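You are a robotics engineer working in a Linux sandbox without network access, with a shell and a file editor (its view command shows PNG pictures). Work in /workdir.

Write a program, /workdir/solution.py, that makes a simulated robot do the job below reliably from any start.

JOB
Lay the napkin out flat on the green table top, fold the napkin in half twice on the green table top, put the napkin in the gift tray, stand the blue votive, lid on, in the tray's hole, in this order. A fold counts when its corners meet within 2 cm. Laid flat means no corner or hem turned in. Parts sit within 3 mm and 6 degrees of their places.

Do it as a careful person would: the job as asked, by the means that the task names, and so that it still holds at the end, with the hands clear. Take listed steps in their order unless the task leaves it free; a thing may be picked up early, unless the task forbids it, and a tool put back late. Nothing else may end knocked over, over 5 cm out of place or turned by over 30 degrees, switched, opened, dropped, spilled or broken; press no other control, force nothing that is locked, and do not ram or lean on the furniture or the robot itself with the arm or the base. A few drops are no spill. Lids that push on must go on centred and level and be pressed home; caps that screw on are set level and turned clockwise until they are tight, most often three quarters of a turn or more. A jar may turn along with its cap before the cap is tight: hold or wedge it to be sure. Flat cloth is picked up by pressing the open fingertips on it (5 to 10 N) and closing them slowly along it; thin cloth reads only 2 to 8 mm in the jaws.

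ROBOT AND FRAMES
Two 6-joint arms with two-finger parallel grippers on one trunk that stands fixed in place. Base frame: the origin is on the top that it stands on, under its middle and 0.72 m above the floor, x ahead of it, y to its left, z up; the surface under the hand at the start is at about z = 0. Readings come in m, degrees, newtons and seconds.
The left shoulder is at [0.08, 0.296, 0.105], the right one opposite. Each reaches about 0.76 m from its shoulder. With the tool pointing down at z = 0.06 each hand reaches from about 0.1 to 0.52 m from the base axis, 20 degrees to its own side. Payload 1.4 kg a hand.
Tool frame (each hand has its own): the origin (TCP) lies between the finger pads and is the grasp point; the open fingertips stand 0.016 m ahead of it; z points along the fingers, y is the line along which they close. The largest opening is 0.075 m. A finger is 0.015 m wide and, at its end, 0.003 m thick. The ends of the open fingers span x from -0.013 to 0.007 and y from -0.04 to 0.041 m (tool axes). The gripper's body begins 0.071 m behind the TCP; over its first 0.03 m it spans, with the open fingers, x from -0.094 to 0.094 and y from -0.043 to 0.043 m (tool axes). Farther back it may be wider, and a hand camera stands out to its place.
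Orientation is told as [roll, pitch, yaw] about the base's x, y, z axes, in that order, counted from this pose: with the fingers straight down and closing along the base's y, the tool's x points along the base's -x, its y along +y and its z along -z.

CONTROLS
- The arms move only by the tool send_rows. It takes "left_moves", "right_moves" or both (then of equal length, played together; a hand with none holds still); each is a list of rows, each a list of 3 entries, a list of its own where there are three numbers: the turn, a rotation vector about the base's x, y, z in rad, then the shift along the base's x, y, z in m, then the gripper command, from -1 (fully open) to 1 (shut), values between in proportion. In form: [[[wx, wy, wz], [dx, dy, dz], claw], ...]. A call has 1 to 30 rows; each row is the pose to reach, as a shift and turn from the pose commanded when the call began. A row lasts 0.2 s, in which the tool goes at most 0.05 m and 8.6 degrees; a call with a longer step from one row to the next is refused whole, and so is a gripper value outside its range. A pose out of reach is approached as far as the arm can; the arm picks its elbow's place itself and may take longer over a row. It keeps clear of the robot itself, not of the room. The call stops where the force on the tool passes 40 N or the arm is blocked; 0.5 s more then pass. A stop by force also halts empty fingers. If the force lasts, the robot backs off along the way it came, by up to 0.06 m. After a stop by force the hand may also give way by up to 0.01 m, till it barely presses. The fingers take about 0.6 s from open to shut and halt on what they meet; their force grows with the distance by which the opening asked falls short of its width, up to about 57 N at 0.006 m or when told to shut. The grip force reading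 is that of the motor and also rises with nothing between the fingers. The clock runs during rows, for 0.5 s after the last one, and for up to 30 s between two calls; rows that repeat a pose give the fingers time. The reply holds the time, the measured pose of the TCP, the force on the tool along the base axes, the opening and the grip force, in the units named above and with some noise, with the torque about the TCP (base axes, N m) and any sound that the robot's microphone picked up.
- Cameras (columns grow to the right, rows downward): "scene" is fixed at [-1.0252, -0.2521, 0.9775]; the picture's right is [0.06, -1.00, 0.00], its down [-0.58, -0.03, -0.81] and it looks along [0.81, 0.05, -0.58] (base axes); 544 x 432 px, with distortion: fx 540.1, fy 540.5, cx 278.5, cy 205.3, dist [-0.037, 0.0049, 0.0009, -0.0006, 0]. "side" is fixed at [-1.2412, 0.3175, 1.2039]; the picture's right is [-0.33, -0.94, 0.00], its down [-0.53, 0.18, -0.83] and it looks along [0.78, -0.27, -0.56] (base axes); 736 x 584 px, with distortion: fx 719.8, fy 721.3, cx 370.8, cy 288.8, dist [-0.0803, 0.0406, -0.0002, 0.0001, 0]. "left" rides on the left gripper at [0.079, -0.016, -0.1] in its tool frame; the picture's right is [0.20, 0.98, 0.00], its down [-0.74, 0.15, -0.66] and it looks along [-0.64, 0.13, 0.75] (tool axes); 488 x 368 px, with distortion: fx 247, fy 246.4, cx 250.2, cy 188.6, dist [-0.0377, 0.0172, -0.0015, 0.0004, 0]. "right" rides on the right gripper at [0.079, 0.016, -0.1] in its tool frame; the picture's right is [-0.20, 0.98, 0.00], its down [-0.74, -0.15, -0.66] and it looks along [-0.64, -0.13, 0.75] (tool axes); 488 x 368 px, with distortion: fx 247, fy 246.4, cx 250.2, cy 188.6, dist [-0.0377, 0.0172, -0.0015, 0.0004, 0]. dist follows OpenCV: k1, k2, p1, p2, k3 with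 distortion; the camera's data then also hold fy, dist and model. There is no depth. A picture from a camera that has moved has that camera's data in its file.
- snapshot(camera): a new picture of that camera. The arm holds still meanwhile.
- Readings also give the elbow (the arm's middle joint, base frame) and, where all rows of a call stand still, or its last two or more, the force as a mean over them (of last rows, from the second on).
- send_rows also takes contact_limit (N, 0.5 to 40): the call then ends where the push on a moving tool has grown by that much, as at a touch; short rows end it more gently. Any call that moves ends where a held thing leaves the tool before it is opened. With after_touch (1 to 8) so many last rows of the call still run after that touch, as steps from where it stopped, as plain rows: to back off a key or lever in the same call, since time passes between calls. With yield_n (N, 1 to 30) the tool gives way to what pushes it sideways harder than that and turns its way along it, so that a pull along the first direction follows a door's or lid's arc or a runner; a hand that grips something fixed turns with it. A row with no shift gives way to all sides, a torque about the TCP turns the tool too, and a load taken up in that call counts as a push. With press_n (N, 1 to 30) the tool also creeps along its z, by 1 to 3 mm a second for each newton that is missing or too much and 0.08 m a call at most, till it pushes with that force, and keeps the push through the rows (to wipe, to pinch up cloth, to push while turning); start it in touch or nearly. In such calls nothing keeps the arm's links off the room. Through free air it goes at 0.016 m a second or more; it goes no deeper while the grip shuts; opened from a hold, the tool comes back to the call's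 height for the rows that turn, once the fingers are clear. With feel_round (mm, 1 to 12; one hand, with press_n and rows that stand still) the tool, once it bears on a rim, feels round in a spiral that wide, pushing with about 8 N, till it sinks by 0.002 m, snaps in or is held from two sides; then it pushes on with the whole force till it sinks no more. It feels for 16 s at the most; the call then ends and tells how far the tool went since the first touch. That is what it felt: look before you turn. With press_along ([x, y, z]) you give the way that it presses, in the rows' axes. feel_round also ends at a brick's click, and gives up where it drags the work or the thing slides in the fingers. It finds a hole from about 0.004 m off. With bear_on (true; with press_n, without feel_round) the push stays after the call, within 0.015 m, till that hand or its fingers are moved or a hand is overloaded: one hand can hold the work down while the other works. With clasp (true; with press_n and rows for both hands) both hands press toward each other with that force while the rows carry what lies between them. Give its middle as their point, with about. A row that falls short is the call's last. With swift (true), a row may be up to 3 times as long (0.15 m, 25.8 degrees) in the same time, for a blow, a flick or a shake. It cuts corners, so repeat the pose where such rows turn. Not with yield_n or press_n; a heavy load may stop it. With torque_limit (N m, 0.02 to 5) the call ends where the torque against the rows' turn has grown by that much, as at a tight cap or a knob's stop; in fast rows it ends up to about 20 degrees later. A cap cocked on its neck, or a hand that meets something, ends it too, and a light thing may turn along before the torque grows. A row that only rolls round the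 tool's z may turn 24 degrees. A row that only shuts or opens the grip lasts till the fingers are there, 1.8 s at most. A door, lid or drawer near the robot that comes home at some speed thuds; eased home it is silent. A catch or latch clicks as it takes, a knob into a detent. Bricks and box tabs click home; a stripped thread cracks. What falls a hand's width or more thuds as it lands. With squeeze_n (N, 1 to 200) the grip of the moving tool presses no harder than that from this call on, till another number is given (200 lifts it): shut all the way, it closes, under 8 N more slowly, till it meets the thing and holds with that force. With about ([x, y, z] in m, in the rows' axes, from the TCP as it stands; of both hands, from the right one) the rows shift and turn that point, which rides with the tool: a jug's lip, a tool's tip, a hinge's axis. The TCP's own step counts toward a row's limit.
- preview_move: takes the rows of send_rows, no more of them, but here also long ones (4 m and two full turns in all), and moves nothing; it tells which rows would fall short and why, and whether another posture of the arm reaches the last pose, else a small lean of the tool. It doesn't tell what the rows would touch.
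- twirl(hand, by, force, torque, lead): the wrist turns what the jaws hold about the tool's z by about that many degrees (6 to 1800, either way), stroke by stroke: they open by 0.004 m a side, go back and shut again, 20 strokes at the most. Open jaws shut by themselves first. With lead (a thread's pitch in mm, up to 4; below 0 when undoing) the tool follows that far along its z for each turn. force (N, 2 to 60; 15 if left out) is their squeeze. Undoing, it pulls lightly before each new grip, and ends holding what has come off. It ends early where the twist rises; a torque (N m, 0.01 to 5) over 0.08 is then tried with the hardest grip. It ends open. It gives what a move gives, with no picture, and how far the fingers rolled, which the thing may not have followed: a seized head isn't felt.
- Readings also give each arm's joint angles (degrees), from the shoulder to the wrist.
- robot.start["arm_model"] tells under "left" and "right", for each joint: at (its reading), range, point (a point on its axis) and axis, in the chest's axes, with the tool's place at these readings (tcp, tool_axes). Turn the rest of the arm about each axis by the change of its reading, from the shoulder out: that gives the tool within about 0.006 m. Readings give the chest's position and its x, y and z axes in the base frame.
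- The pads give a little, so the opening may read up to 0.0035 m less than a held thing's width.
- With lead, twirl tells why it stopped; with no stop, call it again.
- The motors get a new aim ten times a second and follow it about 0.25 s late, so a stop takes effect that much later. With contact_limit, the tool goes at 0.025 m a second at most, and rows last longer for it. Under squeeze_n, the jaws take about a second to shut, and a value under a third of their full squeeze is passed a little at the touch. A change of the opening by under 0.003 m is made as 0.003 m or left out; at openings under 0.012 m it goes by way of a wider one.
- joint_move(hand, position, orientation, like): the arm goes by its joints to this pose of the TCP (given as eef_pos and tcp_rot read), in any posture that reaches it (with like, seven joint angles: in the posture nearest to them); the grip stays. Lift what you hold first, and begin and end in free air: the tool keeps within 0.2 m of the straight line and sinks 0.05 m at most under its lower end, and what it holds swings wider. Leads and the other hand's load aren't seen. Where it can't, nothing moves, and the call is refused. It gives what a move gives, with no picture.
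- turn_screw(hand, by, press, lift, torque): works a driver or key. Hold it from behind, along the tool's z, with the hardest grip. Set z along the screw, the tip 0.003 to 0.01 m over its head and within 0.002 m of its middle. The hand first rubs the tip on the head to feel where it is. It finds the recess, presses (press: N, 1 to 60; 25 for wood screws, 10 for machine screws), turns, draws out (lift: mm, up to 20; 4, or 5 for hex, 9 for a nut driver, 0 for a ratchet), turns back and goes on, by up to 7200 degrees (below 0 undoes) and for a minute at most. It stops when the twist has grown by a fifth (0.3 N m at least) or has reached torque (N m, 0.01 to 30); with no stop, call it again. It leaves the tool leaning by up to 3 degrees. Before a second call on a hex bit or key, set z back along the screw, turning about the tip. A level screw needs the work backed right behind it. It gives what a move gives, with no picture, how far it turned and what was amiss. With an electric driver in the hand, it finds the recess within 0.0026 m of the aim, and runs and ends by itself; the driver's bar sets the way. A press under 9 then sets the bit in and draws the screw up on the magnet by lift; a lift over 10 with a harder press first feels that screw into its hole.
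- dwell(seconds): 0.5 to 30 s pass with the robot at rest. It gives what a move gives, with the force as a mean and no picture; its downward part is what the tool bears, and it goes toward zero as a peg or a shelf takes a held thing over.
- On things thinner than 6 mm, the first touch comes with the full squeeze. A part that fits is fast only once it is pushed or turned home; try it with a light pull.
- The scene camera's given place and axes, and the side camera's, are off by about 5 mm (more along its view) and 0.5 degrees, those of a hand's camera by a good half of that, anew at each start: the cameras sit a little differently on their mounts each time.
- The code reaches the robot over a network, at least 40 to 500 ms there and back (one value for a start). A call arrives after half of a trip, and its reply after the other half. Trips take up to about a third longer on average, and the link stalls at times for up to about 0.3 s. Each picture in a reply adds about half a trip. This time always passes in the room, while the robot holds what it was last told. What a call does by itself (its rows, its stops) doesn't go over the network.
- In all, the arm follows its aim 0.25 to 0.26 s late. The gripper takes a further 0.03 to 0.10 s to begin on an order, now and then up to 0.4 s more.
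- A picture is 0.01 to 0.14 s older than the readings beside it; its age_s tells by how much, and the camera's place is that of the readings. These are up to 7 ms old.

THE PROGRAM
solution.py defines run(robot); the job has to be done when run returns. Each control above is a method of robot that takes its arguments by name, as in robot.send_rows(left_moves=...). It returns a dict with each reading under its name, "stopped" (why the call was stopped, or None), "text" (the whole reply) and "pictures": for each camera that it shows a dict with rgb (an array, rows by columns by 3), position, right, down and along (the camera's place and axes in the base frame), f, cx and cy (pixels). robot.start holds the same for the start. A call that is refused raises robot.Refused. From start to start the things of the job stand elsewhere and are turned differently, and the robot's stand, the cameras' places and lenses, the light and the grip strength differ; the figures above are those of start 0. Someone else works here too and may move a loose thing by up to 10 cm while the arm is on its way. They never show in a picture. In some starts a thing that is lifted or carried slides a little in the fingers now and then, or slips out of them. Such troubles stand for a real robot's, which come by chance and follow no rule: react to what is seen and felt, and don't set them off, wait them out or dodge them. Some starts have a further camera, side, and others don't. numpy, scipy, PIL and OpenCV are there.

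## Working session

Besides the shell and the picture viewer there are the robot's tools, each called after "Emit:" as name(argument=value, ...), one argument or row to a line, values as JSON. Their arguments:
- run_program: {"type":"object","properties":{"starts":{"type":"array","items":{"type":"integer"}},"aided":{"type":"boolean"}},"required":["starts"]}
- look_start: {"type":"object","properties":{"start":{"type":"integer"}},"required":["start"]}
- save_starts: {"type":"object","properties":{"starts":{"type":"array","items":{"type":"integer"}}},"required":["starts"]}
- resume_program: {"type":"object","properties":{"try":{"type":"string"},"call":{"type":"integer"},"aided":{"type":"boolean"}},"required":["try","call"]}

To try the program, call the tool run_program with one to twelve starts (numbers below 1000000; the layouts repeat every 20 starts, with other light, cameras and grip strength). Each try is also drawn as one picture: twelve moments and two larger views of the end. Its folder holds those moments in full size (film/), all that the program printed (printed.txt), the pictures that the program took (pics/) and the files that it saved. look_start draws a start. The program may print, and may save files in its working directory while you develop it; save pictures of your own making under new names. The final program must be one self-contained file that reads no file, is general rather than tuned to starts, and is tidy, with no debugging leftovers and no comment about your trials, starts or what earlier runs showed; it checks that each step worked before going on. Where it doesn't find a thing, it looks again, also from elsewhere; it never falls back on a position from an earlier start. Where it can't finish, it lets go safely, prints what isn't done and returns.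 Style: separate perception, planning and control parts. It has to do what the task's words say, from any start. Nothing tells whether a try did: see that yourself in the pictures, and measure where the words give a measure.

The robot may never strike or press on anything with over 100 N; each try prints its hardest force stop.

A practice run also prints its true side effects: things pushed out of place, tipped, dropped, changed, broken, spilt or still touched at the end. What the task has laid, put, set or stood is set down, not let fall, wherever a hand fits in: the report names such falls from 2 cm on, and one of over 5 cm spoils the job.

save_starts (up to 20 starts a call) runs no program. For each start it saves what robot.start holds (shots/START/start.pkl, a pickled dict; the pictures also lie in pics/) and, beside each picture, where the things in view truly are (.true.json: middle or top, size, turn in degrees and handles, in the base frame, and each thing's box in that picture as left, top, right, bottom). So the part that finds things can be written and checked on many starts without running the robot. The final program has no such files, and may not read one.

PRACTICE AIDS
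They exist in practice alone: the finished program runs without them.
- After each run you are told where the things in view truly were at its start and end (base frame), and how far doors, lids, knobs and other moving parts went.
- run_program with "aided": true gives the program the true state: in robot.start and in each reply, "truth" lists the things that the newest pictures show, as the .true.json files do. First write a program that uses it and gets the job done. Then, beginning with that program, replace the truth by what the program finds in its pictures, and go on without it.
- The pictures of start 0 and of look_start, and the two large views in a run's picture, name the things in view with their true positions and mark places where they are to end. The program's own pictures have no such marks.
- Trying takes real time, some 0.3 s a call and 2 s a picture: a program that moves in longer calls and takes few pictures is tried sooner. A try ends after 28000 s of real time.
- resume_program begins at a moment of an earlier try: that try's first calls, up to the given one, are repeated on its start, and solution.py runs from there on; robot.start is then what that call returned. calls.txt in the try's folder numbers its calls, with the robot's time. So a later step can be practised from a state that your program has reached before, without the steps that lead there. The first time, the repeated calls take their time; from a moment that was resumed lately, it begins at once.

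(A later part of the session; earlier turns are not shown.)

```bash
cd /workdir && cat src/b_kin.py src/h_eyes.py src/e_viewplan.py
```

```text
class Chain:
    """Kinematics of one arm, and the balls that stand for its links. Joint angles may be stacks."""

    # centre (tool frame) and radius: fingers, their rails, the gripper's body and the camera
    HAND_BALLS = np.array([
        [0.002, 0.024, -0.022, 0.022], [0.002, -0.024, -0.022, 0.022],
        [-0.022, 0.042, -0.055, 0.027], [-0.022, -0.042, -0.055, 0.027],
        [-0.078, 0.041, -0.064, 0.019], [-0.078, -0.041, -0.064, 0.019],
        [-0.054, 0.000, -0.093, 0.039], [0.080, 0.0, -0.106, 0.027], [0.030, 0.0, -0.115, 0.017]])

    def __init__(self, model, chest):
        self.rest = np.radians(np.array(model["at"])[JOINTS])
        limits = np.radians(np.array(model["range"])[JOINTS])
        self.low, self.high = limits[:, 0], limits[:, 1]
        self.points = np.array(model["point"])[JOINTS] + chest
        axes = np.array(model["axis"])[JOINTS]
        self.axes = axes / np.linalg.norm(axes, axis=1, keepdims=True)
        self.skew = np.array([np.cross(np.eye(3), a) for a in self.axes])
        self.skew2 = self.skew @ self.skew
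        self.tcp = np.array(model["tcp"]) + chest
        u, _, vt = np.linalg.svd(np.array(model["tool_axes"]).T)
        self.tool = u @ vt
        self.foot = self.points[0][:2]
        self.sense = np.sign(self.axes[0, 2])        # the two arms count their turns in opposite ways
        shoulder, elbow, wrist, motor, roll = self.points[1:]
        outward = unit(self.axes[4] * (self.axes[4] @ (motor - roll)))
        balls = [(shoulder + (elbow - shoulder) * s, 0.042, 1) for s in (0.25, 0.45, 0.7)]
        balls += [(elbow, 0.055, 1)] + [(elbow + (wrist - elbow) * s, 0.045, 2) for s in (0.35, 0.7)]
        balls += [(wrist, 0.05, 2), (motor + 0.025 * outward, 0.041, 3), (roll, 0.038, 4)]
        balls += [(self.tcp + self.tool @ b[:3], b[3], 5) for b in self.HAND_BALLS]
        self.ball_centre, self.ball_radius, self.ball_link = (np.array(column) for column in zip(*balls))
        self.ball_finger = np.isin(np.arange(len(balls)), len(balls) - len(self.HAND_BALLS) + np.arange(2))

    def frames(self, q):
        """The turn and shift of each link from where it is at the model's readings."""
        change = (q - self.rest)[..., None, None]
        spins = np.eye(3) + np.sin(change) * self.skew + (1 - np.cos(change)) * self.skew2
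        slides = self.points[:, :, None] - spins @ self.points[:, :, None]
        turns, shifts = spins.copy(), slides.copy()
        for i in range(1, 6):
            shifts[..., i, :, :] = shifts[..., i - 1, :, :] + turns[..., i - 1, :, :] @ slides[..., i, :, :]
            turns[..., i, :, :] = turns[..., i - 1, :, :] @ spins[..., i, :, :]
        return turns, shifts[..., 0]

    def pose(self, q):
        turns, shifts = self.frames(q)
        return turns[..., 5, :, :] @ self.tcp + shifts[..., 5, :], turns[..., 5, :, :] @ self.tool

    def state(self, q, base=0.0):
        """TCP, tool axes, a point and the direction of each joint's axis, and the balls' centres."""
        turns, shifts = self.frames(q)
        shifts = shifts + base
        points = (turns @ self.points[:, :, None])[..., 0] + shifts
        axes = (turns @ self.axes[:, :, None])[..., 0]
        balls = (turns[..., self.ball_link, :, :] @ self.ball_centre[:, :, None])[..., 0] + shifts[..., self.ball_link, :]
        hand = turns[..., 5, :, :]
        return hand @ self.tcp + shifts[..., 5, :], hand @ self.tool, points, axes, balls


class Room:
    """What the links must keep off: the table, the wall with its sill, the mast and the arms' feet."""

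    SILL_DEPTH, WALL_GAP = 0.058, 0.012
    MAST_FOOT_RADIUS = 0.05

    def __init__(self, table_back, feet):
        self.table_back = table_back
        posts = [([0.014, 0.0, 0.03], [-0.19, 0.0, 0.56], 0.03), (np.zeros(3), UP * 0.008, self.MAST_FOOT_RADIUS)]
        posts += [(at_height(f, 0.0), at_height(f, 0.1), 0.06) for f in feet]
        self.roots, self.tops, self.radii = (np.array(column, float) for column in zip(*posts))
        self.margins = np.r_[0.003, 0.008, [0.016] * len(posts)]

    def gaps(self, centres, read_centres):
        """Room left between each centre and each obstacle, and the direction that leads away from it.
        The robot keeps off its own parts by where its motors read the centres to be."""
        span, offset = self.tops - self.roots, read_centres[..., None, :] - self.roots
        offset = offset - span * np.clip(np.sum(offset * span, -1) / np.sum(span * span, -1), 0, 1)[..., None]
        length = np.linalg.norm(offset, axis=-1)
        rise = np.clip((centres[..., 2] - 0.075) / 0.07, 0, 1)        # under the sill there is room up to the wall
        depth = self.WALL_GAP + (self.SILL_DEPTH - self.WALL_GAP) * rise * rise * (3 - 2 * rise)
        slope = (self.SILL_DEPTH - self.WALL_GAP) * 6 * rise * (1 - rise) / 0.07
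        planes = np.stack([centres[..., 2], self.table_back - depth - centres[..., 0]], -1)
        normals = np.stack([np.broadcast_to(UP, centres.shape), [-1.0, 0.0, 0.0] - slope[..., None] * UP], -2)
        return (np.concatenate([planes, length - self.radii], -1) - self.margins,
                np.concatenate([normals, offset / length[..., None]], -2))


class Arm:
    """One arm in true joint angles: the motors' readings plus the calibrated offsets."""

    LIMIT_MARGIN = np.radians([2.0, 2.0, 2.0, 4.5, 2.0, 2.0])
    OWN_MARGIN, NEIGHBOUR_MARGIN = 0.016, 0.012

    def __init__(self, model, chest):
        self.chain = Chain(model, chest)
        self.offset, self.base = np.zeros(6), np.zeros(3)
        self.room = None

    def limits(self):
        """The joints' ranges, less the postures that are stretched out or folded back."""
        low = np.maximum(self.chain.low + self.LIMIT_MARGIN, np.radians([-180, -42, 32, -180, 15, -180]))
        high = np.minimum(self.chain.high - self.LIMIT_MARGIN, np.radians([180, 180, 165, 180, 165, 180]))
        return low + self.offset, high + self.offset

    def read_pose(self, q):
        return self.chain.pose(q - self.offset)

    def tip(self, q):
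        position, axes = self.chain.pose(q)
        return position + self.base + axes @ TIP, axes

    def balls(self, q):
        """The balls' centres as the motors read them."""
        return self.chain.state(q - self.offset)[4]

    def facing(self, xy):
        """The yaw at which the hand faces away from its own foot."""
        return bearing(np.asarray(xy[:2]) - self.chain.foot)

    def easy_axes(self, point, yaw):
        """Tool axes at that yaw, leant away from the foot as far as the wrist needs at that place."""
        outward, outreach = heading(self.facing(point)), np.linalg.norm(point[:2] - self.chain.foot)
        lean = outward * np.clip(2.6 * (point[2] - 0.14) + 2.4 * max(outreach - 0.36, 0.0), 0.0, 1.3)
        lean[0] = max(lean[0], min(5.0 * (point[0] - self.room.table_back + 0.21), 1.0))
        return tool_axes(yaw, lean)

    def guess(self, point):
        return np.r_[self.chain.sense * self.facing(point), np.radians([15.0, 95.0, 70.0, 90.0, 0.0])]

    def _gaps(self, q, true_balls, neighbour):
        """For the balls from the forearm on: room left to each obstacle, and the way out."""
        chain, balls = self.chain, self.balls(q)
        moving, upper = chain.ball_link >= 2, chain.ball_link == 1
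        centres, radii = balls[..., moving, :], chain.ball_radius[moving, None]
        gaps, away = self.room.gaps(true_balls[..., moving, :], centres)
        gaps[..., chain.ball_finger[moving], 0] = 1.0        # the fingers may touch the table
        own_reach = np.where(chain.ball_link[moving, None] == 5, chain.ball_radius[upper] + self.OWN_MARGIN, -1.0)
        obstacles = [(balls[..., None, upper, :], own_reach)]
        if neighbour is not None:
            obstacles.append((neighbour[..., None, :, :], chain.ball_radius + self.NEIGHBOUR_MARGIN))
        for others, reach in obstacles:
            apart = centres[..., None, :] - others
            length = np.linalg.norm(apart, axis=-1)
            gaps = np.concatenate([gaps, length - reach], -1)
            away = np.concatenate([away, apart / length[..., None]], -2)
        return gaps - radii, away

    def clearance(self, q, neighbour):
        """The least room that each posture leaves; `neighbour` holds the other arm's balls."""
        _, _, points, _, balls = self.chain.state(q, self.base)
        facing = self.chain.sense * q[..., 0]
        outreach = (points[..., 5, :2] - self.chain.foot) * np.stack([np.cos(facing), np.sin(facing)], -1)
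        return np.minimum(self._gaps(q, balls, neighbour)[0].min((-1, -2)), outreach.sum(-1) - 0.06)

    def room_beside(self, q, neighbour):
        """The room between this arm's links and the other arm's balls."""
        apart = np.linalg.norm(self.balls(q)[..., None, :] - neighbour[..., None, :, :], axis=-1)
        return (apart - self.chain.ball_radius[:, None] - self.chain.ball_radius).min((-1, -2))

    def reach(self, point, axes):
        """Joint angles for a stack of tool axes with the fingertips at `point` (one, or a stack), and which of them do it."""
        low, high = self.limits()
        q = np.tile(self.guess(np.reshape(point, (-1, 3)).mean(0)), (len(axes), 1))
        q[:, 5] = wrap(q[0, 0] - self.chain.sense * np.arctan2(-axes[:, 0, 1], axes[:, 1, 1]))
        for _ in range(14):
            q = np.clip(q, low, high)
            position, tool, points, spins, _ = self.chain.state(q, self.base)
            tip = position + tool @ TIP
            error = np.c_[point - tip, 0.2 * turn_vector(axes @ np.swapaxes(tool, 1, 2))]
            slopes = np.concatenate([np.cross(spins, tip[:, None] - points), 0.2 * spins], -1)
            step = np.linalg.solve(slopes @ np.swapaxes(slopes, 1, 2) + 1e-5 * np.eye(6), slopes @ error[..., None])[..., 0]
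            q = q + step * np.minimum(1.0, 0.5 / (np.abs(step).max(1, keepdims=True) + 1e-12))
        return np.clip(q, low, high), np.linalg.norm(error, axis=1) < 0.001

    def follow(self, point, wanted, q, neighbour, stiff=1.0):
        """Joint angles near q that put the fingertips at `point`, with the tool as near to `wanted` as
        limits and obstacles allow. Returns them with the miss in metres."""
        chain, (low, high) = self.chain, self.limits()
        moving, weight = np.nonzero(chain.ball_link >= 2)[0], 0.006 * stiff

        def linearise(q):
            position, axes, points, spins, balls = chain.state(q, self.base)
            tip = position + axes @ TIP
            gaps, away = self._gaps(q, balls, neighbour)
            near = np.nonzero(gaps < 0.03)
            ball = moving[near[0]]
            pushes = np.sum(np.cross(spins, balls[ball, None] - points) * away[near][:, None], -1)
            pushes *= np.arange(6) <= chain.ball_link[ball, None]
            error = np.r_[point - tip, weight * turn_vector(wanted @ axes.T)]
            slopes = np.vstack([np.cross(spins, tip - points).T, weight * spins.T])
            gaps = np.r_[0.5 * gaps[near], 3 * (q - low), 3 * (high - q)]
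            pushes = np.vstack([0.5 * pushes, 3 * np.eye(6), -3 * np.eye(6)])
            return error @ error + np.sum(np.minimum(gaps, 0) ** 2), error, slopes, gaps, pushes

        damping, state = 2e-6, linearise(q)
        for _ in range(40):
            cost, error, slopes, gaps, pushes = state
            active = gaps < 0
            for _ in range(6):
                J = np.vstack([slopes, pushes[active]])
                step = np.linalg.solve(J.T @ J + damping * np.eye(6), J.T @ np.r_[error, -gaps[active]])
                before, active = active, gaps + pushes @ step < 0
                if np.array_equal(before, active):
                    break
            size = np.abs(step).max()
            step *= min(1.0, 0.15 / (size + 1e-12))
            trial = linearise(q + step)
            if trial[0] < cost:
                q, state, damping = q + step, trial, max(damping / 3, 2e-6)
            else:
                damping *= 8
            if size < 5e-4:
                break
        return q, float(np.linalg.norm(state[1][:3]) - 2 * min(state[3].min(), 0.0))

    def route(self, start, goal, neighbour, floor, berth):
        """Postures through which straight moves of the joints lead to `goal`, clear of everything, with the
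        fingers above `floor` and the other arm `berth` away; None if none are found."""
        def room(q):
            tip, axes = self.tip(q)
            return np.stack([self.clearance(q, None), self.room_beside(q, neighbour) - berth,
                             tip[..., 2] - 0.04 * np.abs(axes[..., 2, 1]) - floor], -1)

        def clear(a, b, samples):
            share = np.linspace(0, 1, samples + 2)[1:-1, None, None]
            allowed = np.minimum(room(a), 0) * (1 - share) + np.minimum(room(b), 0) * share - 0.003
            return np.all(room(a + (b - a) * share) > allowed, axis=(0, 2))

        def length(a, b):
            return np.linalg.norm((b - a) * [1.3, 1.0, 1.0, 0.8, 0.8, 0.6], axis=-1)

        if clear(start[None], goal[None], 30)[0]:
            return [goal]
        random = np.random.default_rng(0)
        for spread in (0.25, 0.45, 0.8):
            vias = start + (goal - start) * random.uniform(0, 1, (400, 1)) + random.normal(0, spread, (400, 6))
            vias = np.clip(vias, *self.limits())
            vias = vias[room(vias).min(1) > 0.005]
            vias = vias[np.argsort(length(start, vias) + length(vias, goal))][:150]
            if not len(vias):
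                continue
            first, last = vias[clear(start[None], vias, 12)], vias[clear(vias, goal[None], 12)]
            pairs = sorted(((a, b) for a in first[:15] for b in last[:15]),
                           key=lambda p: length(start, p[0]) + length(*p) + length(p[1], goal))
            for a, b in pairs[:60]:
                if clear(np.array([start, a, b]), np.array([a, b, goal]), 30).all():
                    return [a, b, goal]
        return None
class Eyes:
    """Takes pictures and hands them on with true camera poses, colours and the robot masked out."""

    def __init__(self, motion, start):
        self.motion = motion
        self.tints = {}
        self.scene = self._prepare("scene", start["pictures"]["scene"])
        extent = table_extent(self.scene, self.scene.colours)
        self.room = Room(extent[1] - 0.02, [arm.chain.foot for arm in motion.arms.values()])
        self.cameras = {}
        for hand, arm in motion.arms.items():
            arm.room = self.room
            self.cameras[hand] = HandCamera(View(start["pictures"][hand]), *arm.chain.pose(motion.read_joints(hand)))
        self.calibration = Calibration(motion.arms, self.cameras, extent)
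        for hand in HANDS:
            self._prepare(hand, start["pictures"][hand])

    def _prepare(self, camera, picture):
        view, motion = View(picture), self.motion
        if camera in HANDS:
            opening = float(motion.reading(camera, "opening"))
            view.free = self.cameras[camera].free_pixels(opening)
        view.colours = Colours(view, self.tints.get(camera, self.tints.get("scene")))
        self.tints[camera] = view.colours.tint
        if camera in HANDS:
            q = self.calibration.joints_of(camera, motion.read_joints(camera), view)
            self.calibration.add_picture(camera, q, opening, view, view.colours)
            if len(self.calibration.sightings) > 2:
                self.room.table_back = self.calibration.extent[1]
        for hand, arm in motion.arms.items():
            seen = arm.chain.ball_link < (3 if hand == camera else 6)
            view.cover_balls(arm.chain.state(motion.joints(hand), arm.base)[4][seen], arm.chain.ball_radius[seen])
        return view

    def picture(self, camera):
        return self._prepare(camera, self.motion.robot.snapshot(camera=camera)["pictures"][camera])

    def look(self, targets, **wishes):
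        """Takes each hand to where it sees its targets well, and returns their views."""
        motion = self.motion
        postures = {h: motion.aimed_joints(h) for h in HANDS}
        for hand, points in targets.items():
            neighbour = motion.arms[OTHER[hand]].balls(postures[OTHER[hand]])
            postures[hand] = best_lookout(motion.arms[hand], self.cameras[hand], points, motion.joints(hand), neighbour, **wishes)
        motion.travel({h: postures[h] for h in targets}, FULL_OPENING)
        return [self.picture(h) for h in targets]

    def open_table(self, points, eye):
        """Which points lie on the table, and are not hidden from `eye` by the mast or the arms' feet."""
        x, y = points[..., 0], points[..., 1]
        x0, x1, y0, y1 = self.calibration.extent
        free = (x > x0 + 0.005) & (x < x1 - 0.005) & (y > y0 + 0.005) & (y < y1 - 0.005)
        for arm in self.motion.arms.values():
            free &= (np.abs(x - arm.chain.foot[0]) > 0.039) | (np.abs(y - arm.chain.foot[1]) > 0.104)
        for z in (0.0, 0.02, 0.04):
            shadow = eye[:2] * z / (z - eye[2])
            free &= np.hypot(x - shadow[0], y - shadow[1]) > (Room.MAST_FOOT_RADIUS + 0.003) * eye[2] / (eye[2] - z)
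        return free
def disc_points(centre, radius, z=0.0):
    ring = [np.asarray(centre[:2]) + r * heading(a) for r, n in ((radius, 12), (radius / 2, 6))
            for a in np.linspace(0, 2 * np.pi, n, endpoint=False)]
    return np.array([at_height(p, z) for p in ring + [centre]])


def best_lookout(arm, camera, targets, q_now, neighbour, lowest=0.10, sharp=900.0):
    """Joint angles from which the hand's camera sees most of `targets`, large and from above.
    `neighbour` holds the other arm's balls, which may also block the sight;
    `sharp` is the resolution in pixels a metre beyond which nothing is gained."""
    chain, view = arm.chain, camera.model
    free = camera.free_pixels(FULL_OPENING, margin=9).astype(np.uint8)
    free[[0, -1]], free[:, [0, -1]] = 0, 0
    room = cv2.distanceTransform(free, cv2.DIST_L2, 3) - cv2.distanceTransform(1 - free, cv2.DIST_L2, 3)
    mount_place, mount_axes = camera.mount()

    def worth(q):
        position, axes = chain.pose(q)
        position = position + arm.base
        place = position + axes @ mount_place
        sight = targets - place[:, None]
        pixels = view.pixels(sight @ axes @ mount_axes.T)
        index = np.clip(np.rint(pixels).astype(int), 0, view.size - 1)
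        inside = room[index[..., 1], index[..., 0]] - np.abs(pixels - index).sum(-1)
        distance = np.linalg.norm(sight, axis=2)
        steep = np.clip(-sight[..., 2] / distance, 0, 1)
        quality = np.minimum(view.lens[0, 0] * steep / distance / sharp, 1.0) ** 0.6 * steep
        reach = np.einsum("nbk,ntk->nbt", neighbour - place[:, None], sight / distance[..., None])
        aside = np.sum((neighbour - place[:, None]) ** 2, -1)[..., None] - reach ** 2
        blocked = np.any((aside < chain.ball_radius[:, None] ** 2) & (reach > 0) & (reach < distance[:, None]), axis=1)
        value = np.mean(quality * ~blocked * np.clip(inside / 14, 0, 1) + 0.001 * np.minimum(inside, 0).clip(-200), 1)
        low = np.minimum((position + axes @ TIP)[:, 2] - 0.04 * np.abs(axes[:, 2, 1]), place[:, 2] - 0.03)
        tight = np.maximum.reduce([0.015 - arm.clearance(q, neighbour), lowest - low,
                                   0.1 * (axes[:, 2, 2] + 0.45), np.zeros(len(q))])
        return value - 20 * tight - 0.02 * np.abs(q - q_now).max(1)

    random = np.random.default_rng(0)
    low, high = arm.limits()
    low, high = low + 0.03, high - 0.03
    middle = arm.guess(targets.mean(0)) + np.radians([0, -10, -15, 0, 0, 0])
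    pool = np.clip(middle + random.normal(size=(2500, 6)) * np.radians([30, 25, 25, 20, 25, 70]), low, high)
    for spread in (14, 9, 6, 4, 2.5, 1.5):
        best = pool[np.argsort(-worth(pool))[:16]]
        scatter = random.normal(size=(480, 6)) * np.radians(spread) * [0.7, 0.7, 0.7, 1, 1, 2]
        pool = np.vstack([best, np.clip(np.repeat(best, 30, 0) + scatter, low, high)])
    return pool[np.argmax(worth(pool))]
```

```bash
cd /workdir && cat src/n_parts.py src/k_partplan.py lib/dev.py lib/x.py lib/brief.py; sed -n 1,60p src/i_things.py
```

```text
class Parts:
    """What the hands do with the lid and the votive."""

    SQUEEZE, TOUCH, GUARD = 30, 5, 12
    MOVED = 0.024        # a thing that is farther than this from where it was seen has been moved

    def __init__(self, motion, eyes):
        self.motion, self.eyes = motion, eyes

    def see(self, camera):
        return PartView(self.eyes.picture(camera), self.eyes.open_table)

    def nearest_hand(self, point):
        return min(HANDS, key=lambda h: np.linalg.norm(point[:2] - self.motion.arms[h].chain.foot))

    def search(self, name, find, radius, last=None):
        """Looks for a thing with a hand: where it was last, where the scene camera sees it, then all over the table.
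        Returns its pose and the view."""
        def places():
            if last is not None:
                yield last.place, radius + 0.06
            seen = find(self.see("scene"))
            if seen:
                yield seen.place, radius + 0.03
            x0, x1, y0, y1 = self.eyes.calibration.extent
            for hand, y in itertools.product(HANDS[::-1], (0.3, 0.45, -0.15)):
                foot = self.motion.arms[hand].chain.foot
                if y0 + 0.05 < foot[1] + SIGN[hand] * y < y1:
                    yield np.array([0.7 * x0 + 0.3 * x1, foot[1] + SIGN[hand] * y]), 0.24

        for place, reach in places():
            hand = self.nearest_hand(place)
            view = PartView(self.eyes.look({hand: disc_points(place, reach)}, lowest=0.12)[0], self.eyes.open_table)
            pose = find(view)
            if pose:
                return pose, view
        raise Unfinished(f"the {name} was not found")

    def shift(self, hand, by, **options):
        return self.motion.go({hand: Move(self.motion.aim(hand)[0] + by)}, **options)

    def holds(self, hand, shape):
        width = FIN_THICKNESS if shape is LID else 2 * VOTIVE_RADIUS
        return self.motion.opening[hand] == 0 and -0.004 < self.motion.reading(hand, "opening") - width < 0.003

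    def height(self, hand, held):
        return held.carried_by(Pose(*self.motion.tip(hand))).place[2]

    def let_go(self, hand, shape):
        self.motion.go({hand: Move(opening=FULL_OPENING)}, least_rows=3, rest=1)
        self.shift(hand, UP * (0.045 if shape is LID else 0.07), speed=0.12, rest=1)

    def take(self, hand, shape, pose, q):
        """Grips the lid or the votive in posture q, looking on the way down.
        Returns its pose in the tool's frame, or None if it has not been taken."""
        motion, arm = self.motion, self.motion.arms[hand]
        tip, axes = arm.tip(q)
        opening, rise = (0.04, 0.03) if shape is LID else (FULL_OPENING, 0.052)
        above = arm.follow(tip + UP * max(rise, 0.075), axes, q, motion.balls(OTHER[hand]))[0]
        if motion.travel({hand: above}, FULL_OPENING, floor=0.088) or motion.go({hand: Move(tip + UP * rise, axes)}, rest=1):
            return None
        touched = False
        for _ in range(5):
            view = self.see(hand)
            pose = view.round_thing_near(shape, pose)
            miss = None if pose is None else grip_tips(shape, pose, axes) - view.view.tool.place
            if miss is None or np.linalg.norm(miss[:2]) > (0.007 if touched else self.MOVED):
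                break
            if np.linalg.norm(miss) < 0.0035:
                motion.go({hand: Move(opening=0.0)}, least_rows=3, rest=1, squeeze_n=self.SQUEEZE)
                if not self.holds(hand, shape):
                    break
                held = pose.within(view.view.tool)
                return Pose(held.place * [1, 0, 1], held.axes)
            aim = motion.aim(hand)[0]
            touched = motion.go({hand: [Move(aim + miss * [1, 1, 0], opening=opening), Move(aim + miss)]},
                                speed=0.05, least_rows=2, rest=1, contact_limit=self.GUARD)
        self.let_go(hand, shape)
        return None

    def carry(self, hand, shape, held, place, clear):
        """Brings the held thing above `place`, its underside at the height `clear`. Returns whether it got there."""
        motion, arm = self.motion, self.motion.arms[hand]
        tip, axes = motion.aim(hand)
        cost, q = part_placing(arm, held, place, wrap(yaw_of(axes) - arm.facing(tip)))
        if not np.isfinite(cost):
            return False
        end, end_axes = arm.tip(q)
        lift = Move(tip + UP * max(clear - (tip + axes @ held.place)[2], 0.0))
        over = Move(end + UP * (clear - place[2]), end_axes)
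        if motion.plan({hand: [lift, over]})[1] < 0.004:
            stopped = motion.go({hand: [lift, over]}, speed=0.14, rest=1)
        else:
            above = arm.follow(over.point, end_axes, q, motion.balls(OTHER[hand]))[0]
            stopped = motion.travel({hand: above}, floor=over.point[2] - 0.005)
        return not stopped and self.holds(hand, shape)

    def lower(self, hand, shape, held, target, heights):
        """Lowers the held thing through these heights over its place, which `target` finds in each new picture.
        Returns its pose in the tool's frame and the place, once it is upright and centred at the last height."""
        motion, place = self.motion, None
        for height in heights + heights[-1:] * 3:
            view = self.see(hand)
            tool = view.view.tool
            thing = view.held(shape, held.carried_by(tool), tool.axes[:, 1])
            if thing is None or not self.holds(hand, shape):
                return held, None
            held = thing.within(tool)
            view.hide(shape, thing)
            place = target(view)
            if place is None:
                return held, None
            miss, level = place + UP * height - thing.place, thing.tilt < np.radians(4)
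            if height == heights[-1] and np.linalg.norm(miss * [1, 1, 0.3]) < 0.0018 and level:
                break
            aim, axes = motion.aim(hand)
            axes = axes if level else upright_axes(held, yaw_of(axes))
            by = miss if level else place + UP * height - axes @ held.place - tool.place
            paths, short = motion.plan({hand: [Move(aim + by * [1, 1, 0], axes), Move(aim + by)]}, 0.08)
            askew = turn_vector(motion.arms[hand].tip(paths[hand][-1][0])[1] @ axes.T)
            if np.linalg.norm(miss[:2]) > self.MOVED or short > 0.003 or np.linalg.norm(askew) > 0.04 or motion.play(paths, rest=1):
                return held, None
        return held, place

    def seat(self, hand, held, place, force, home):
        """Sets the held thing down on the place right under it and presses it home, feeling for the way in
        unless it is clearly there. Returns whether it got there."""
        motion = self.motion
        self.shift(hand, -UP * (self.height(hand, held) - place[2] + 0.006), speed=0.025, contact_limit=self.TOUCH)
        for feel, allowance in (({}, 0.0), ({"feel_round": 4}, 0.005)):
            motion.play({hand: [(motion.aimed_joints(hand), 0.0)] * 8}, press_n=force, press_along=[0, 0, -1], **feel)
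            if self.height(hand, held) - place[2] < home + allowance:
                return True
        return False

    def set_back(self, hand, shape, held, place):
        """Stands the held thing on the table at the place where it was taken, and lets go."""
        if self.holds(hand, shape):
            self.carry(hand, shape, held, place, 0.07)
            for _ in range(3):
                height = self.height(hand, held)
                if height > 0.004:
                    self.shift(hand, -UP * (height + 0.003), contact_limit=self.GUARD)
        self.let_go(hand, shape)
def cheapest_posture(arm, tips, axes, costs, rise, neighbour=None):
    """Of these fingertip places and tool axes, the cheapest that the arm reaches with room to spare, also `rise`
    higher: its cost and joint angles. The cost is infinite if there is none."""
    outward = at_height(heading(arm.facing(tips.mean(0))), 0.0)
    (q, reached), (above, reached_above) = arm.reach(tips, axes), arm.reach(tips + UP * rise + 0.006 * outward, axes)
    room = np.minimum(arm.clearance(q, neighbour), arm.clearance(above, neighbour))
    costs = costs + 0.3 * (q[:, 5] / np.radians(100)) ** 4 + 20 * np.maximum(0.02 - room, 0)
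    costs = np.where(reached & reached_above & (room > 0), costs, np.inf)
    return float(costs.min()), q[np.argmin(costs)]


def grip_tips(shape, pose, axes):
    """Where the fingertips go to hold the lid by its fin, or the votive by its sides."""
    height, depth = (FIN_MIDDLE, 0.003) if shape is LID else (0.04, 0.007)
    return pose.place + UP * height + axes[..., 2] * (depth - 0.6 * FINGER_WIDTH * np.abs(axes[..., 2, :1]))


def part_grip(arm, shape, pose, fin_yaw=None):
    """The cost and the joint angles of the best grip on the lid or the votive."""
    yaws = YAWS if fin_yaw is None else YAWS + fin_yaw
    yaw, lean = (x.ravel() for x in np.meshgrid(yaws, np.radians([0, 10, -10, 20, -20, 30, -30, 40, -40])))
    axes = turn(yaw[:, None] * UP) @ TOOL_DOWN @ turn(lean[:, None] * [0.0, 1.0, 0.0])
    askew = 0.0 if fin_yaw is None else np.abs(wrap(yaw - fin_yaw, np.pi))
    costs = (lean / np.radians(25)) ** 2 + np.where(askew < np.radians(50), (askew / np.radians(20)) ** 2, np.inf)
    return cheapest_posture(arm, grip_tips(shape, pose, axes), axes, costs, 0.035)


def upright_axes(held, yaw):
    """Tool axes of about that yaw with which a thing stands upright that is `held` in the tool's frame."""
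    axes = turn(np.asarray(yaw)[..., None] * UP) @ TOOL_DOWN
    own_up = axes @ held.axes[:, 2]
    return turn(np.cross(own_up, UP) * np.arccos(np.clip(own_up[..., 2:], -1, 1))
                / (np.linalg.norm(own_up[..., :2], axis=-1, keepdims=True) + 1e-9)) @ axes


def part_placing(arm, held, place, roll):
    """The cost and the joint angles with which a held thing stands upright at `place`, the wrist's roll near `roll`."""
    axes = upright_axes(held, YAWS)
    costs = 0.1 * np.abs(wrap(YAWS - arm.facing(place) - roll))
    return cheapest_posture(arm, place - axes @ held.place, axes, costs, 0.04)
import pickle, glob, numpy as np, builtins, time, copy
for f in sorted(glob.glob('/workdir/src/[a-y]_*.py')): exec(compile(open(f).read(),f,'exec'))
np.set_printoptions(precision=3,suppress=True,linewidth=170)
S0=pickle.load(open('/workdir/shots/0/start.pkl','rb'));MODEL=S0['arm_model']
R=np.radians
def log(*a,**k):
    with open('log.txt','a') as f: builtins.print(*a,file=f,**k)
def slim(r): return {k:v for k,v in r.items() if k not in('pictures','text','arm_model','truth')}
class DevEyes(Eyes):
    """saves every prepared view"""
    def __init__(s,m,start): s.shots=[];s.tag='start';s.truth=start.get('truth');super().__init__(m,start)
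    def picture(s,c):
        r=s.motion.robot.snapshot(camera=c);s.truth=r.get('truth');return s._prepare(c,r['pictures'][c])
    def _prepare(s,c,p):
        v=super()._prepare(c,p)
        rec=dict(cam=c,tag=s.tag,pic=p,truth=s.truth,state=slim(s.motion.reply),place=v.place,axes=v.axes,free=np.packbits(v.free),tint=v.colours.tint)
        with open('shots.pkl','ab') as f: pickle.dump(rec,f)
        v.index=len(s.shots);s.shots.append(1);return v
    def nap(s):
        for t in s.truth or []:
            if t['name']=='napkin':return t
def load_shots(run):
    out=[]
    with open(f'/workdir/runs/{run}/shots.pkl','rb') as f:
        while True:
            try: out.append(pickle.load(f))
            except EOFError: break
    return out[0] if isinstance(out[0],list) else out
def view_of(s):
    v=View(s['pic'])
    if 'place' in s:
        v.place,v.axes=s['place'],s['axes'];v.free=np.unpackbits(s['free'])[:v.free.size].reshape(v.free.shape)>0
    v.colours=Colours(v,s.get('tint'));return v
def truth_of(s,name='napkin'):
    for t in s['truth'] or []:
        if t['name']==name and 'centre' in t:return t
def say(m,h,tag=''):
    L=m.reply;log(tag,h,L['clock'],'aim',m.aim(h)[0],'tip',m.tip(h)[0],'F',L[h+'_force'],'open',L[h+'_opening'],L[h+'_gripper_force'],(L['stopped'] or '')[:70])
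"""helpers for single experiments"""
from exp import *
def nap(e,cam='scene'):
    e.picture(cam);T=e.nap();P=np.array(T['own_corners']);log('TRUTH',e.tag,e.motion.reply['clock'],T['lies_open'],(1000*P).round().astype(int).tolist());return P
def drag(J,strokes,force=3,yaws=None):
    m,H=J.motion,J.hands
    for h,(a,b) in strokes.items():
        p=at_height(a,.05);arm=m.arms[h];ax=arm.easy_axes(p,arm.facing(p) if yaws is None else yaws[h])
        q,_=arm.follow(p+UP*.04,ax,arm.reach(p,ax[None])[0][0],m.balls(OTHER[h]));m.travel({h:q},0.0,floor=.06)
    m.go({h:Move(at_height(a,.014)) for h,(a,b) in strokes.items()},speed=.12)
    H.touch_down({h:a for h,(a,b) in strokes.items()})
    H.press({h:[Move(at_height(b,m.aim(h)[0][2]))] for h,(a,b) in strokes.items()},force)
    for h in strokes:say(m,h,'dragged')
    m.go({h:Move(m.aim(h)[0]+UP*.06) for h in strokes},speed=.12)
def view(J,tag,h,c,r):
    J.eyes.tag=tag;J.eyes.look({h:disc_points(c,r)});T=J.eyes.nap();P=np.array(T['own_corners']);log('TRUTH',tag,J.motion.reply['clock'],T['lies_open'],(1000*P).round().astype(int).tolist());return P
def grip_at(J,h,hold,yaw):
    g=Grips(J.motion.arms[h],hold,np.array([yaw]),None);return g.q[0]
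def corner_hold(P,i,margin=.01):
    inw=unit(unit(P[(i+1)%4]-P[i])+unit(P[(i-1)%4]-P[i]));return Hold(P[i],bearing(inw),0,margin)
def shot(J,tag,*hs):
    J.eyes.tag=tag
    for h in hs:J.eyes.picture(h)
    T=J.eyes.nap();P=np.array(T['own_corners']);log('TRUTH',tag,J.motion.reply['clock'],T['lies_open'],(1000*P).round().astype(int).tolist());J.eyes.tag='close';return P
def post(J,h,p,ax):
    q,ok=J.motion.arms[h].reach(at_height(p,.004),ax[None]);assert ok[0],(h,p);return q[0]
def iron(J,h,corner,inw,yaw,depth=.05,force=3):
    m,H=J.motion,J.hands;a=corner+depth*heading(inw);ax=tool_axes(yaw);q=post(J,h,a,ax)
    above,_=m.arms[h].follow(at_height(a,.08),ax,q,m.balls(OTHER[h]));m.travel({h:above},0.0,floor=.07)
    m.go({h:Move(at_height(a,.012),ax)},speed=.12);H.touch_down({h:a});z=m.aim(h)[0][2]
    H.press({h:[Move(at_height(a-s*.0375*heading(inw),z),opening=.075*s) for s in(.33,.66,1)]},force);say(m,h,'ironed')
    m.go({h:Move(m.aim(h)[0]+UP*.08)},speed=.15)
def mid_pinch(J,pts,axs,opening=.036,force=6):
    m,H=J.motion,J.hands
    for h in pts:
        q=post(J,h,pts[h],axs[h]);above,miss=m.arms[h].follow(at_height(pts[h],.08),axs[h],q,m.balls(OTHER[h]));m.travel({h:above},opening,floor=.07)
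    m.go({h:Move(at_height(pts[h],.014),axs[h]) for h in pts},speed=.12)
    for h in pts:H.touch_down({h:pts[h]})
    H.press({h:[Move(opening=opening/2),Move(opening=0)] for h in pts},force)
    for h in pts:say(m,h,'pinched')

def both_views(J,tag,c=(.215,0),r=.16):
    J.eyes.tag=tag;J.eyes.look({h:np.array([[c[0]+a*r,c[1]+SIGN[h]*b*r,0] for a,b in[(-1,0),(-1,.5),(-1,1),(-.5,1),(0,1),(.5,1),(1,1),(1,.5),(1,0),(0,.3)]]) for h in HANDS})
    T=J.eyes.nap();P=np.array(T['own_corners']);log('TRUTH',tag,J.motion.reply['clock'],T['lies_open'],(1000*P).round().astype(int).tolist(),(1000*np.linalg.norm(P-np.roll(P,1,0),axis=1)).round());J.eyes.tag='close';return P
def press(J,moves,force,settle=5,**o):
    m=J.motion;paths,_=m.plan(moves,least_rows=3)
    return m.play({h:[(m.aimed_joints(h),m.opening[h])]*settle+p for h,p in paths.items()},rest=1,press_n=force,press_along=[0,0,-1],**o)
def pinch2(J,starts,ends,axs,opening=.036,force=6,**o):
    m=J.motion;qs={}
    for h in starts:
        qs[h],_=m.arms[h].follow(at_height(starts[h],.07),axs[h],post(J,h,starts[h],axs[h]),None)
    m.travel(qs,opening,floor=.06)
    m.go({h:[Move(tip_over(starts[h],.02,axs[h]),axs[h]),Move(tip_over(starts[h],.006,axs[h]))] for h in starts},speed=.12,least_rows=2)
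    for h in starts:say(m,h,'down')
    press(J,{h:[Move(m.aim(h)[0]+at_height(ends[h]-starts[h],0)*s,opening=opening*(1-s)) for s in(.5,1)] for h in starts},force,**o)
    for h in starts:say(m,h,'pinched')
def lean_axes(yaw,apart,toward):
    """lean `apart` about the closing axis, then lean toward"""
    return turn([toward[1],-toward[0],0.])@turn(yaw*UP)@TOOL_DOWN@turn([0,apart,0])
def fold1(J,P,bias=.003):
    m=J.motion
    a,b=(P[1]+P[2])/2,(P[0]+P[3])/2;d=unit(a-b);line=bearing(d);near=heading(line+np.pi/2)
    pts={L:a-.018*d+bias*near,Rr:b+.018*d+bias*near};yaws={L:line-np.pi,Rr:line};AP=-.2
    pinch2(J,pts,pts,{h:lean_axes(yaws[h],AP,(0,0)) for h in HANDS})
    t={h:m.tip(h)[0] for h in HANDS};c0=(t[L]+t[Rr])[:2]/2;half=np.linalg.norm(t[L]-t[Rr])/2+.003
    def at(c,z,sw=0,lean=0):
        return {h:Move(at_height(c+SIGN[h]*half*heading(line+sw),z),lean_axes(yaws[h]+sw,AP,heading(line+sw-np.pi/2)*lean)) for h in HANDS}
    def thru(*st,**o):return m.go({h:[s[h] for s in st] for h in HANDS},**o)
    sw=R(90)-line;X=lambda x:np.array([x,0.])
    thru(at(c0,.1),at(X(.25),.165,sw,.3),at(X(.335),.16,sw,.6),speed=.15,rest=2);shot(J,'top',L)
    thru(at(X(.30),.125,sw,.6),at(X(.175),.025,sw,.3),at(X(.15),.012,sw,0),speed=.15)
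    return half
def fold2(J,c,yaw=0,bias=.007,op=.06):
    m=J.motion;c=np.array(c)+[0,bias]
    pinch2(J,{Rr:c},{Rr:c},{Rr:tool_axes(yaw)},opening=op)
def tighten(J,hs):
    m=J.motion
    for _ in range(3):
        weak=[h for h in hs if m.reading(h,'gripper_force')<35]
        if not weak:break
        m.play({h:[(m.aimed_joints(h),o) for o in(.00375,0,0)] for h in weak})
        for h in weak:say(m,h,'tightened')
def box_of(J,v,c):
    M=ClothMap(c,.25,J.eyes.open_table);M.add(v);b,f=M.rectangle();log('box',(1000*b).round().tolist(),round(f,2),(1000*np.linalg.norm(b-np.roll(b,1,0),axis=1)).round());return b
import os
def variant(name):
    n=0
    while True:
        try: os.makedirs(f'/workdir/data/var/{name}/{n}');log('VARIANT',n);return n
        except FileExistsError: n+=1
def pair_at(c,line,half,z,apart,tilt=0,yawoff=None):
    """hands on a line through c; left at the + end. tilt: fingers point to the right of the line"""
    out={}
    for h in HANDS:
        g=lambda v:v[h] if isinstance(v,dict) else v
        yaw=line-(np.pi if h==L else 0)+(g(yawoff) if yawoff else 0)
        out[h]=Move(at_height(np.asarray(c)+SIGN[h]*half*heading(line),z),lean_axes(yaw,-g(apart),heading(line-np.pi/2)*g(tilt)))
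    return out
def thru(m,*st,**o):
    r=m.go({h:[s[h] for s in st] for h in HANDS},**o)
    if r:log('thru',r)
def report(m,tag,want=None):
    log(tag,'room %.3f'%m.arms[L].room_beside(m.aimed_joints(L),m.balls(Rr)),*[f"{h[0]} {m.aim(h)[0]} z{m.aim(h)[1][:,2]} q{np.degrees(m.aimed_joints(h)).round().astype(int)} dev{np.degrees(np.linalg.norm(turn_vector(want[h].axes@m.aim(h)[1].T))).round() if want else ''}" for h in HANDS])
def at_pt(m,h,p,yaw,extra=(0,0)):
    """easy axes plus an extra lean"""
    p=np.array(p,float);ax=m.arms[h].easy_axes(p,yaw);return Move(p,turn([extra[1],-extra[0],0.])@ax)
def unpinch(J,shifts,opening=.05,force=3):
    m=J.motion
    press(J,{h:[Move(m.aim(h)[0]+at_height(d,0)*opening/2*s,opening=opening*s) for s in(.4,.7,1)] for h,d in shifts.items()},force)
    m.go({h:Move(m.aim(h)[0]+UP*.05) for h in shifts},speed=.15)
def tight2(J,h,fake=False):
    m=J.motion
    for k in range(3):
        if fake or m.reading(h,'opening')<.004:return True
        o=m.reading(h,'opening')+.003+.003*k
        m.go({h:[Move(m.aim(h)[0]+UP*.001,opening=o),Move(opening=0)]},least_rows=2);say(m,h,'tightened')
    return m.reading(h,'opening')<.004
def saved_map(J,run,tag):
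    M=ClothMap([.2,0],.4,J.eyes.open_table)
    for s in load_shots(run):
        if s['tag']==tag and s['cam']!='scene':M.add(view_of(s))
    return M
def truth(J,tag,cam='scene'):
    J.eyes.tag=tag;J.eyes.picture(cam);T=J.eyes.nap();P=np.array(T['own_corners']);J.eyes.tag='close'
    log('  TRUTH',tag,J.clock(),T['lies_open'],mm(P),mm(np.linalg.norm(P-np.roll(P,-1,0),axis=1)),'tips',mm(J.motion.tip(L)[0]),mm(J.motion.tip(Rr)[0]));return P
import sys,glob,re
for d in sorted(glob.glob(f'/workdir/runs/{sys.argv[1]}_*')):
    print('==',d[-8:]);keep=sys.argv[2:] 
    for l in open(d+'/log.txt'):
        l=l.rstrip()
        if l.startswith('SURVEY'):
            w=l.split();print(w[1],w[2],'area',w[7],'open',w[12],end=' | ')
        elif l.startswith('SPREAD'):w=l.split();print(w[1],'pr',w[3],'w',w[5],'tr',w[7],'c',w[9])
        elif l.startswith(('    true','   hang','   stretch')) or l.endswith('OK'):
            if any(k in l for k in keep):print(l[:170])
        else:print(l[:190])
def rings(profile):
    """Points of a round thing, from pairs of radius and height."""
    return np.array([at_height(r * heading(a), z) for r, z in profile for a in np.radians(np.arange(0, 360, 7.5))])


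VOTIVE_RADIUS, VOTIVE_HEIGHT, LID_SEAT = 0.027, 0.054, 0.048      # the lid's underside stands at LID_SEAT
FIN_RADIUS, FIN_THICKNESS, FIN_MIDDLE = 0.012, 0.0076, 0.018
TRAY_SIZE, TRAY_FLOOR = np.array([0.29, 0.21, 0.028]), 0.005      # the tray's x points to the end with the hole
HOLE_RADIUS, HOLE_MIDDLE = 0.028, np.array([0.1025, 0.0, 0.024])
BED_MIDDLE, BED_SIZE = np.array([-0.037, 0.0, TRAY_FLOOR]), np.array([0.202, 0.196])

VOTIVE = rings([(0.017, 0.0), (0.0225, 0.005), (VOTIVE_RADIUS, 0.019), (VOTIVE_RADIUS, VOTIVE_HEIGHT)])
LID = rings([(VOTIVE_RADIUS, 0.007), (VOTIVE_RADIUS, 0.011)])
SHUT_VOTIVE = np.vstack([VOTIVE, LID + UP * (LID_SEAT - 0.001)])
HOLE = rings([(HOLE_RADIUS, 0.0)])
TRAY = np.array(list(itertools.product((-0.5, 0.5), (-0.5, 0.5), (0.0, 1.0)))) * TRAY_SIZE


def outline_samples(pixels, step=3.0):
    """Places along the convex hull of the pixels: the two pixels that each lies between, and how far along."""
    hull = cv2.convexHull(pixels.astype(np.float32), returnPoints=False)[:, 0]
    after = np.roll(hull, -1)
    arc = np.r_[0, np.cumsum(np.linalg.norm(pixels[after] - pixels[hull], axis=1))]
    spots = np.linspace(0, arc[-1], int(np.clip(arc[-1] / step, 24, 400)), endpoint=False)
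    piece = np.searchsorted(arc, spots, side="right") - 1
    return hull[piece], after[piece], ((spots - arc[piece]) / np.diff(arc)[piece])[:, None]


def fit_outline(view, layer, contrast, shape, guess, freedom, reaches=(14, 7, 4, 4)):
    """The pose near `guess` at which the outline of `shape` lies where `layer` falls off by `contrast` or more.
    Each row of `freedom` is a likely shift and turn of the thing, in the base's axes."""
    def posed(x):
        change = x @ freedom
        return Pose(guess.place + change[:3], turn(change[3:]) @ guess.axes)

    x, fit = np.zeros(len(freedom)), 0.0
    for reach in reaches:
        pixels = view.project(posed(x).at(shape))
        first, second, share = outline_samples(pixels)
        spots, along = pixels[first] * (1 - share) + pixels[second] * share, pixels[second] - pixels[first]
        outward = np.c_[along[:, 1], -along[:, 0]] / np.linalg.norm(along, axis=1, keepdims=True)
        steps = np.arange(-reach - 3, reach + 3.1, 0.5)
        lines = spots[:, None] + steps[:, None] * outward[:, None]
        profiles = sample_at(layer, lines)
        falls = (profiles[:, :-12] - profiles[:, 12:]) * view.shows(lines[:, :-12]) * view.shows(lines[:, 12:])
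        best = np.argmax(falls * (1 - 0.3 * np.abs(steps[6:-6]) / reach), axis=1)
        seen = view.shows(lines[:, ::4]).all(1)
        used = falls[np.arange(len(best)), best] > contrast
        if used.sum() < 12 or seen.sum() < 12:
            return Pose(guess.place, guess.axes)
        window = np.take_along_axis(profiles, best[:, None] + np.arange(13), axis=1)
        edges = np.sum(spots * outward, 1) + steps[best + 6] + half_way(window, np.arange(-3, 3.1, 0.5))

        def misses(x):
            pixels = view.project(posed(x).at(shape))
            return np.sum((pixels[first] * (1 - share) + pixels[second] * share) * outward, 1) - edges

        for _ in range(5):
            miss = misses(x)
            slopes = np.array([misses(x + 0.01 * e) - miss for e in np.eye(len(x))]).T / 0.01
```

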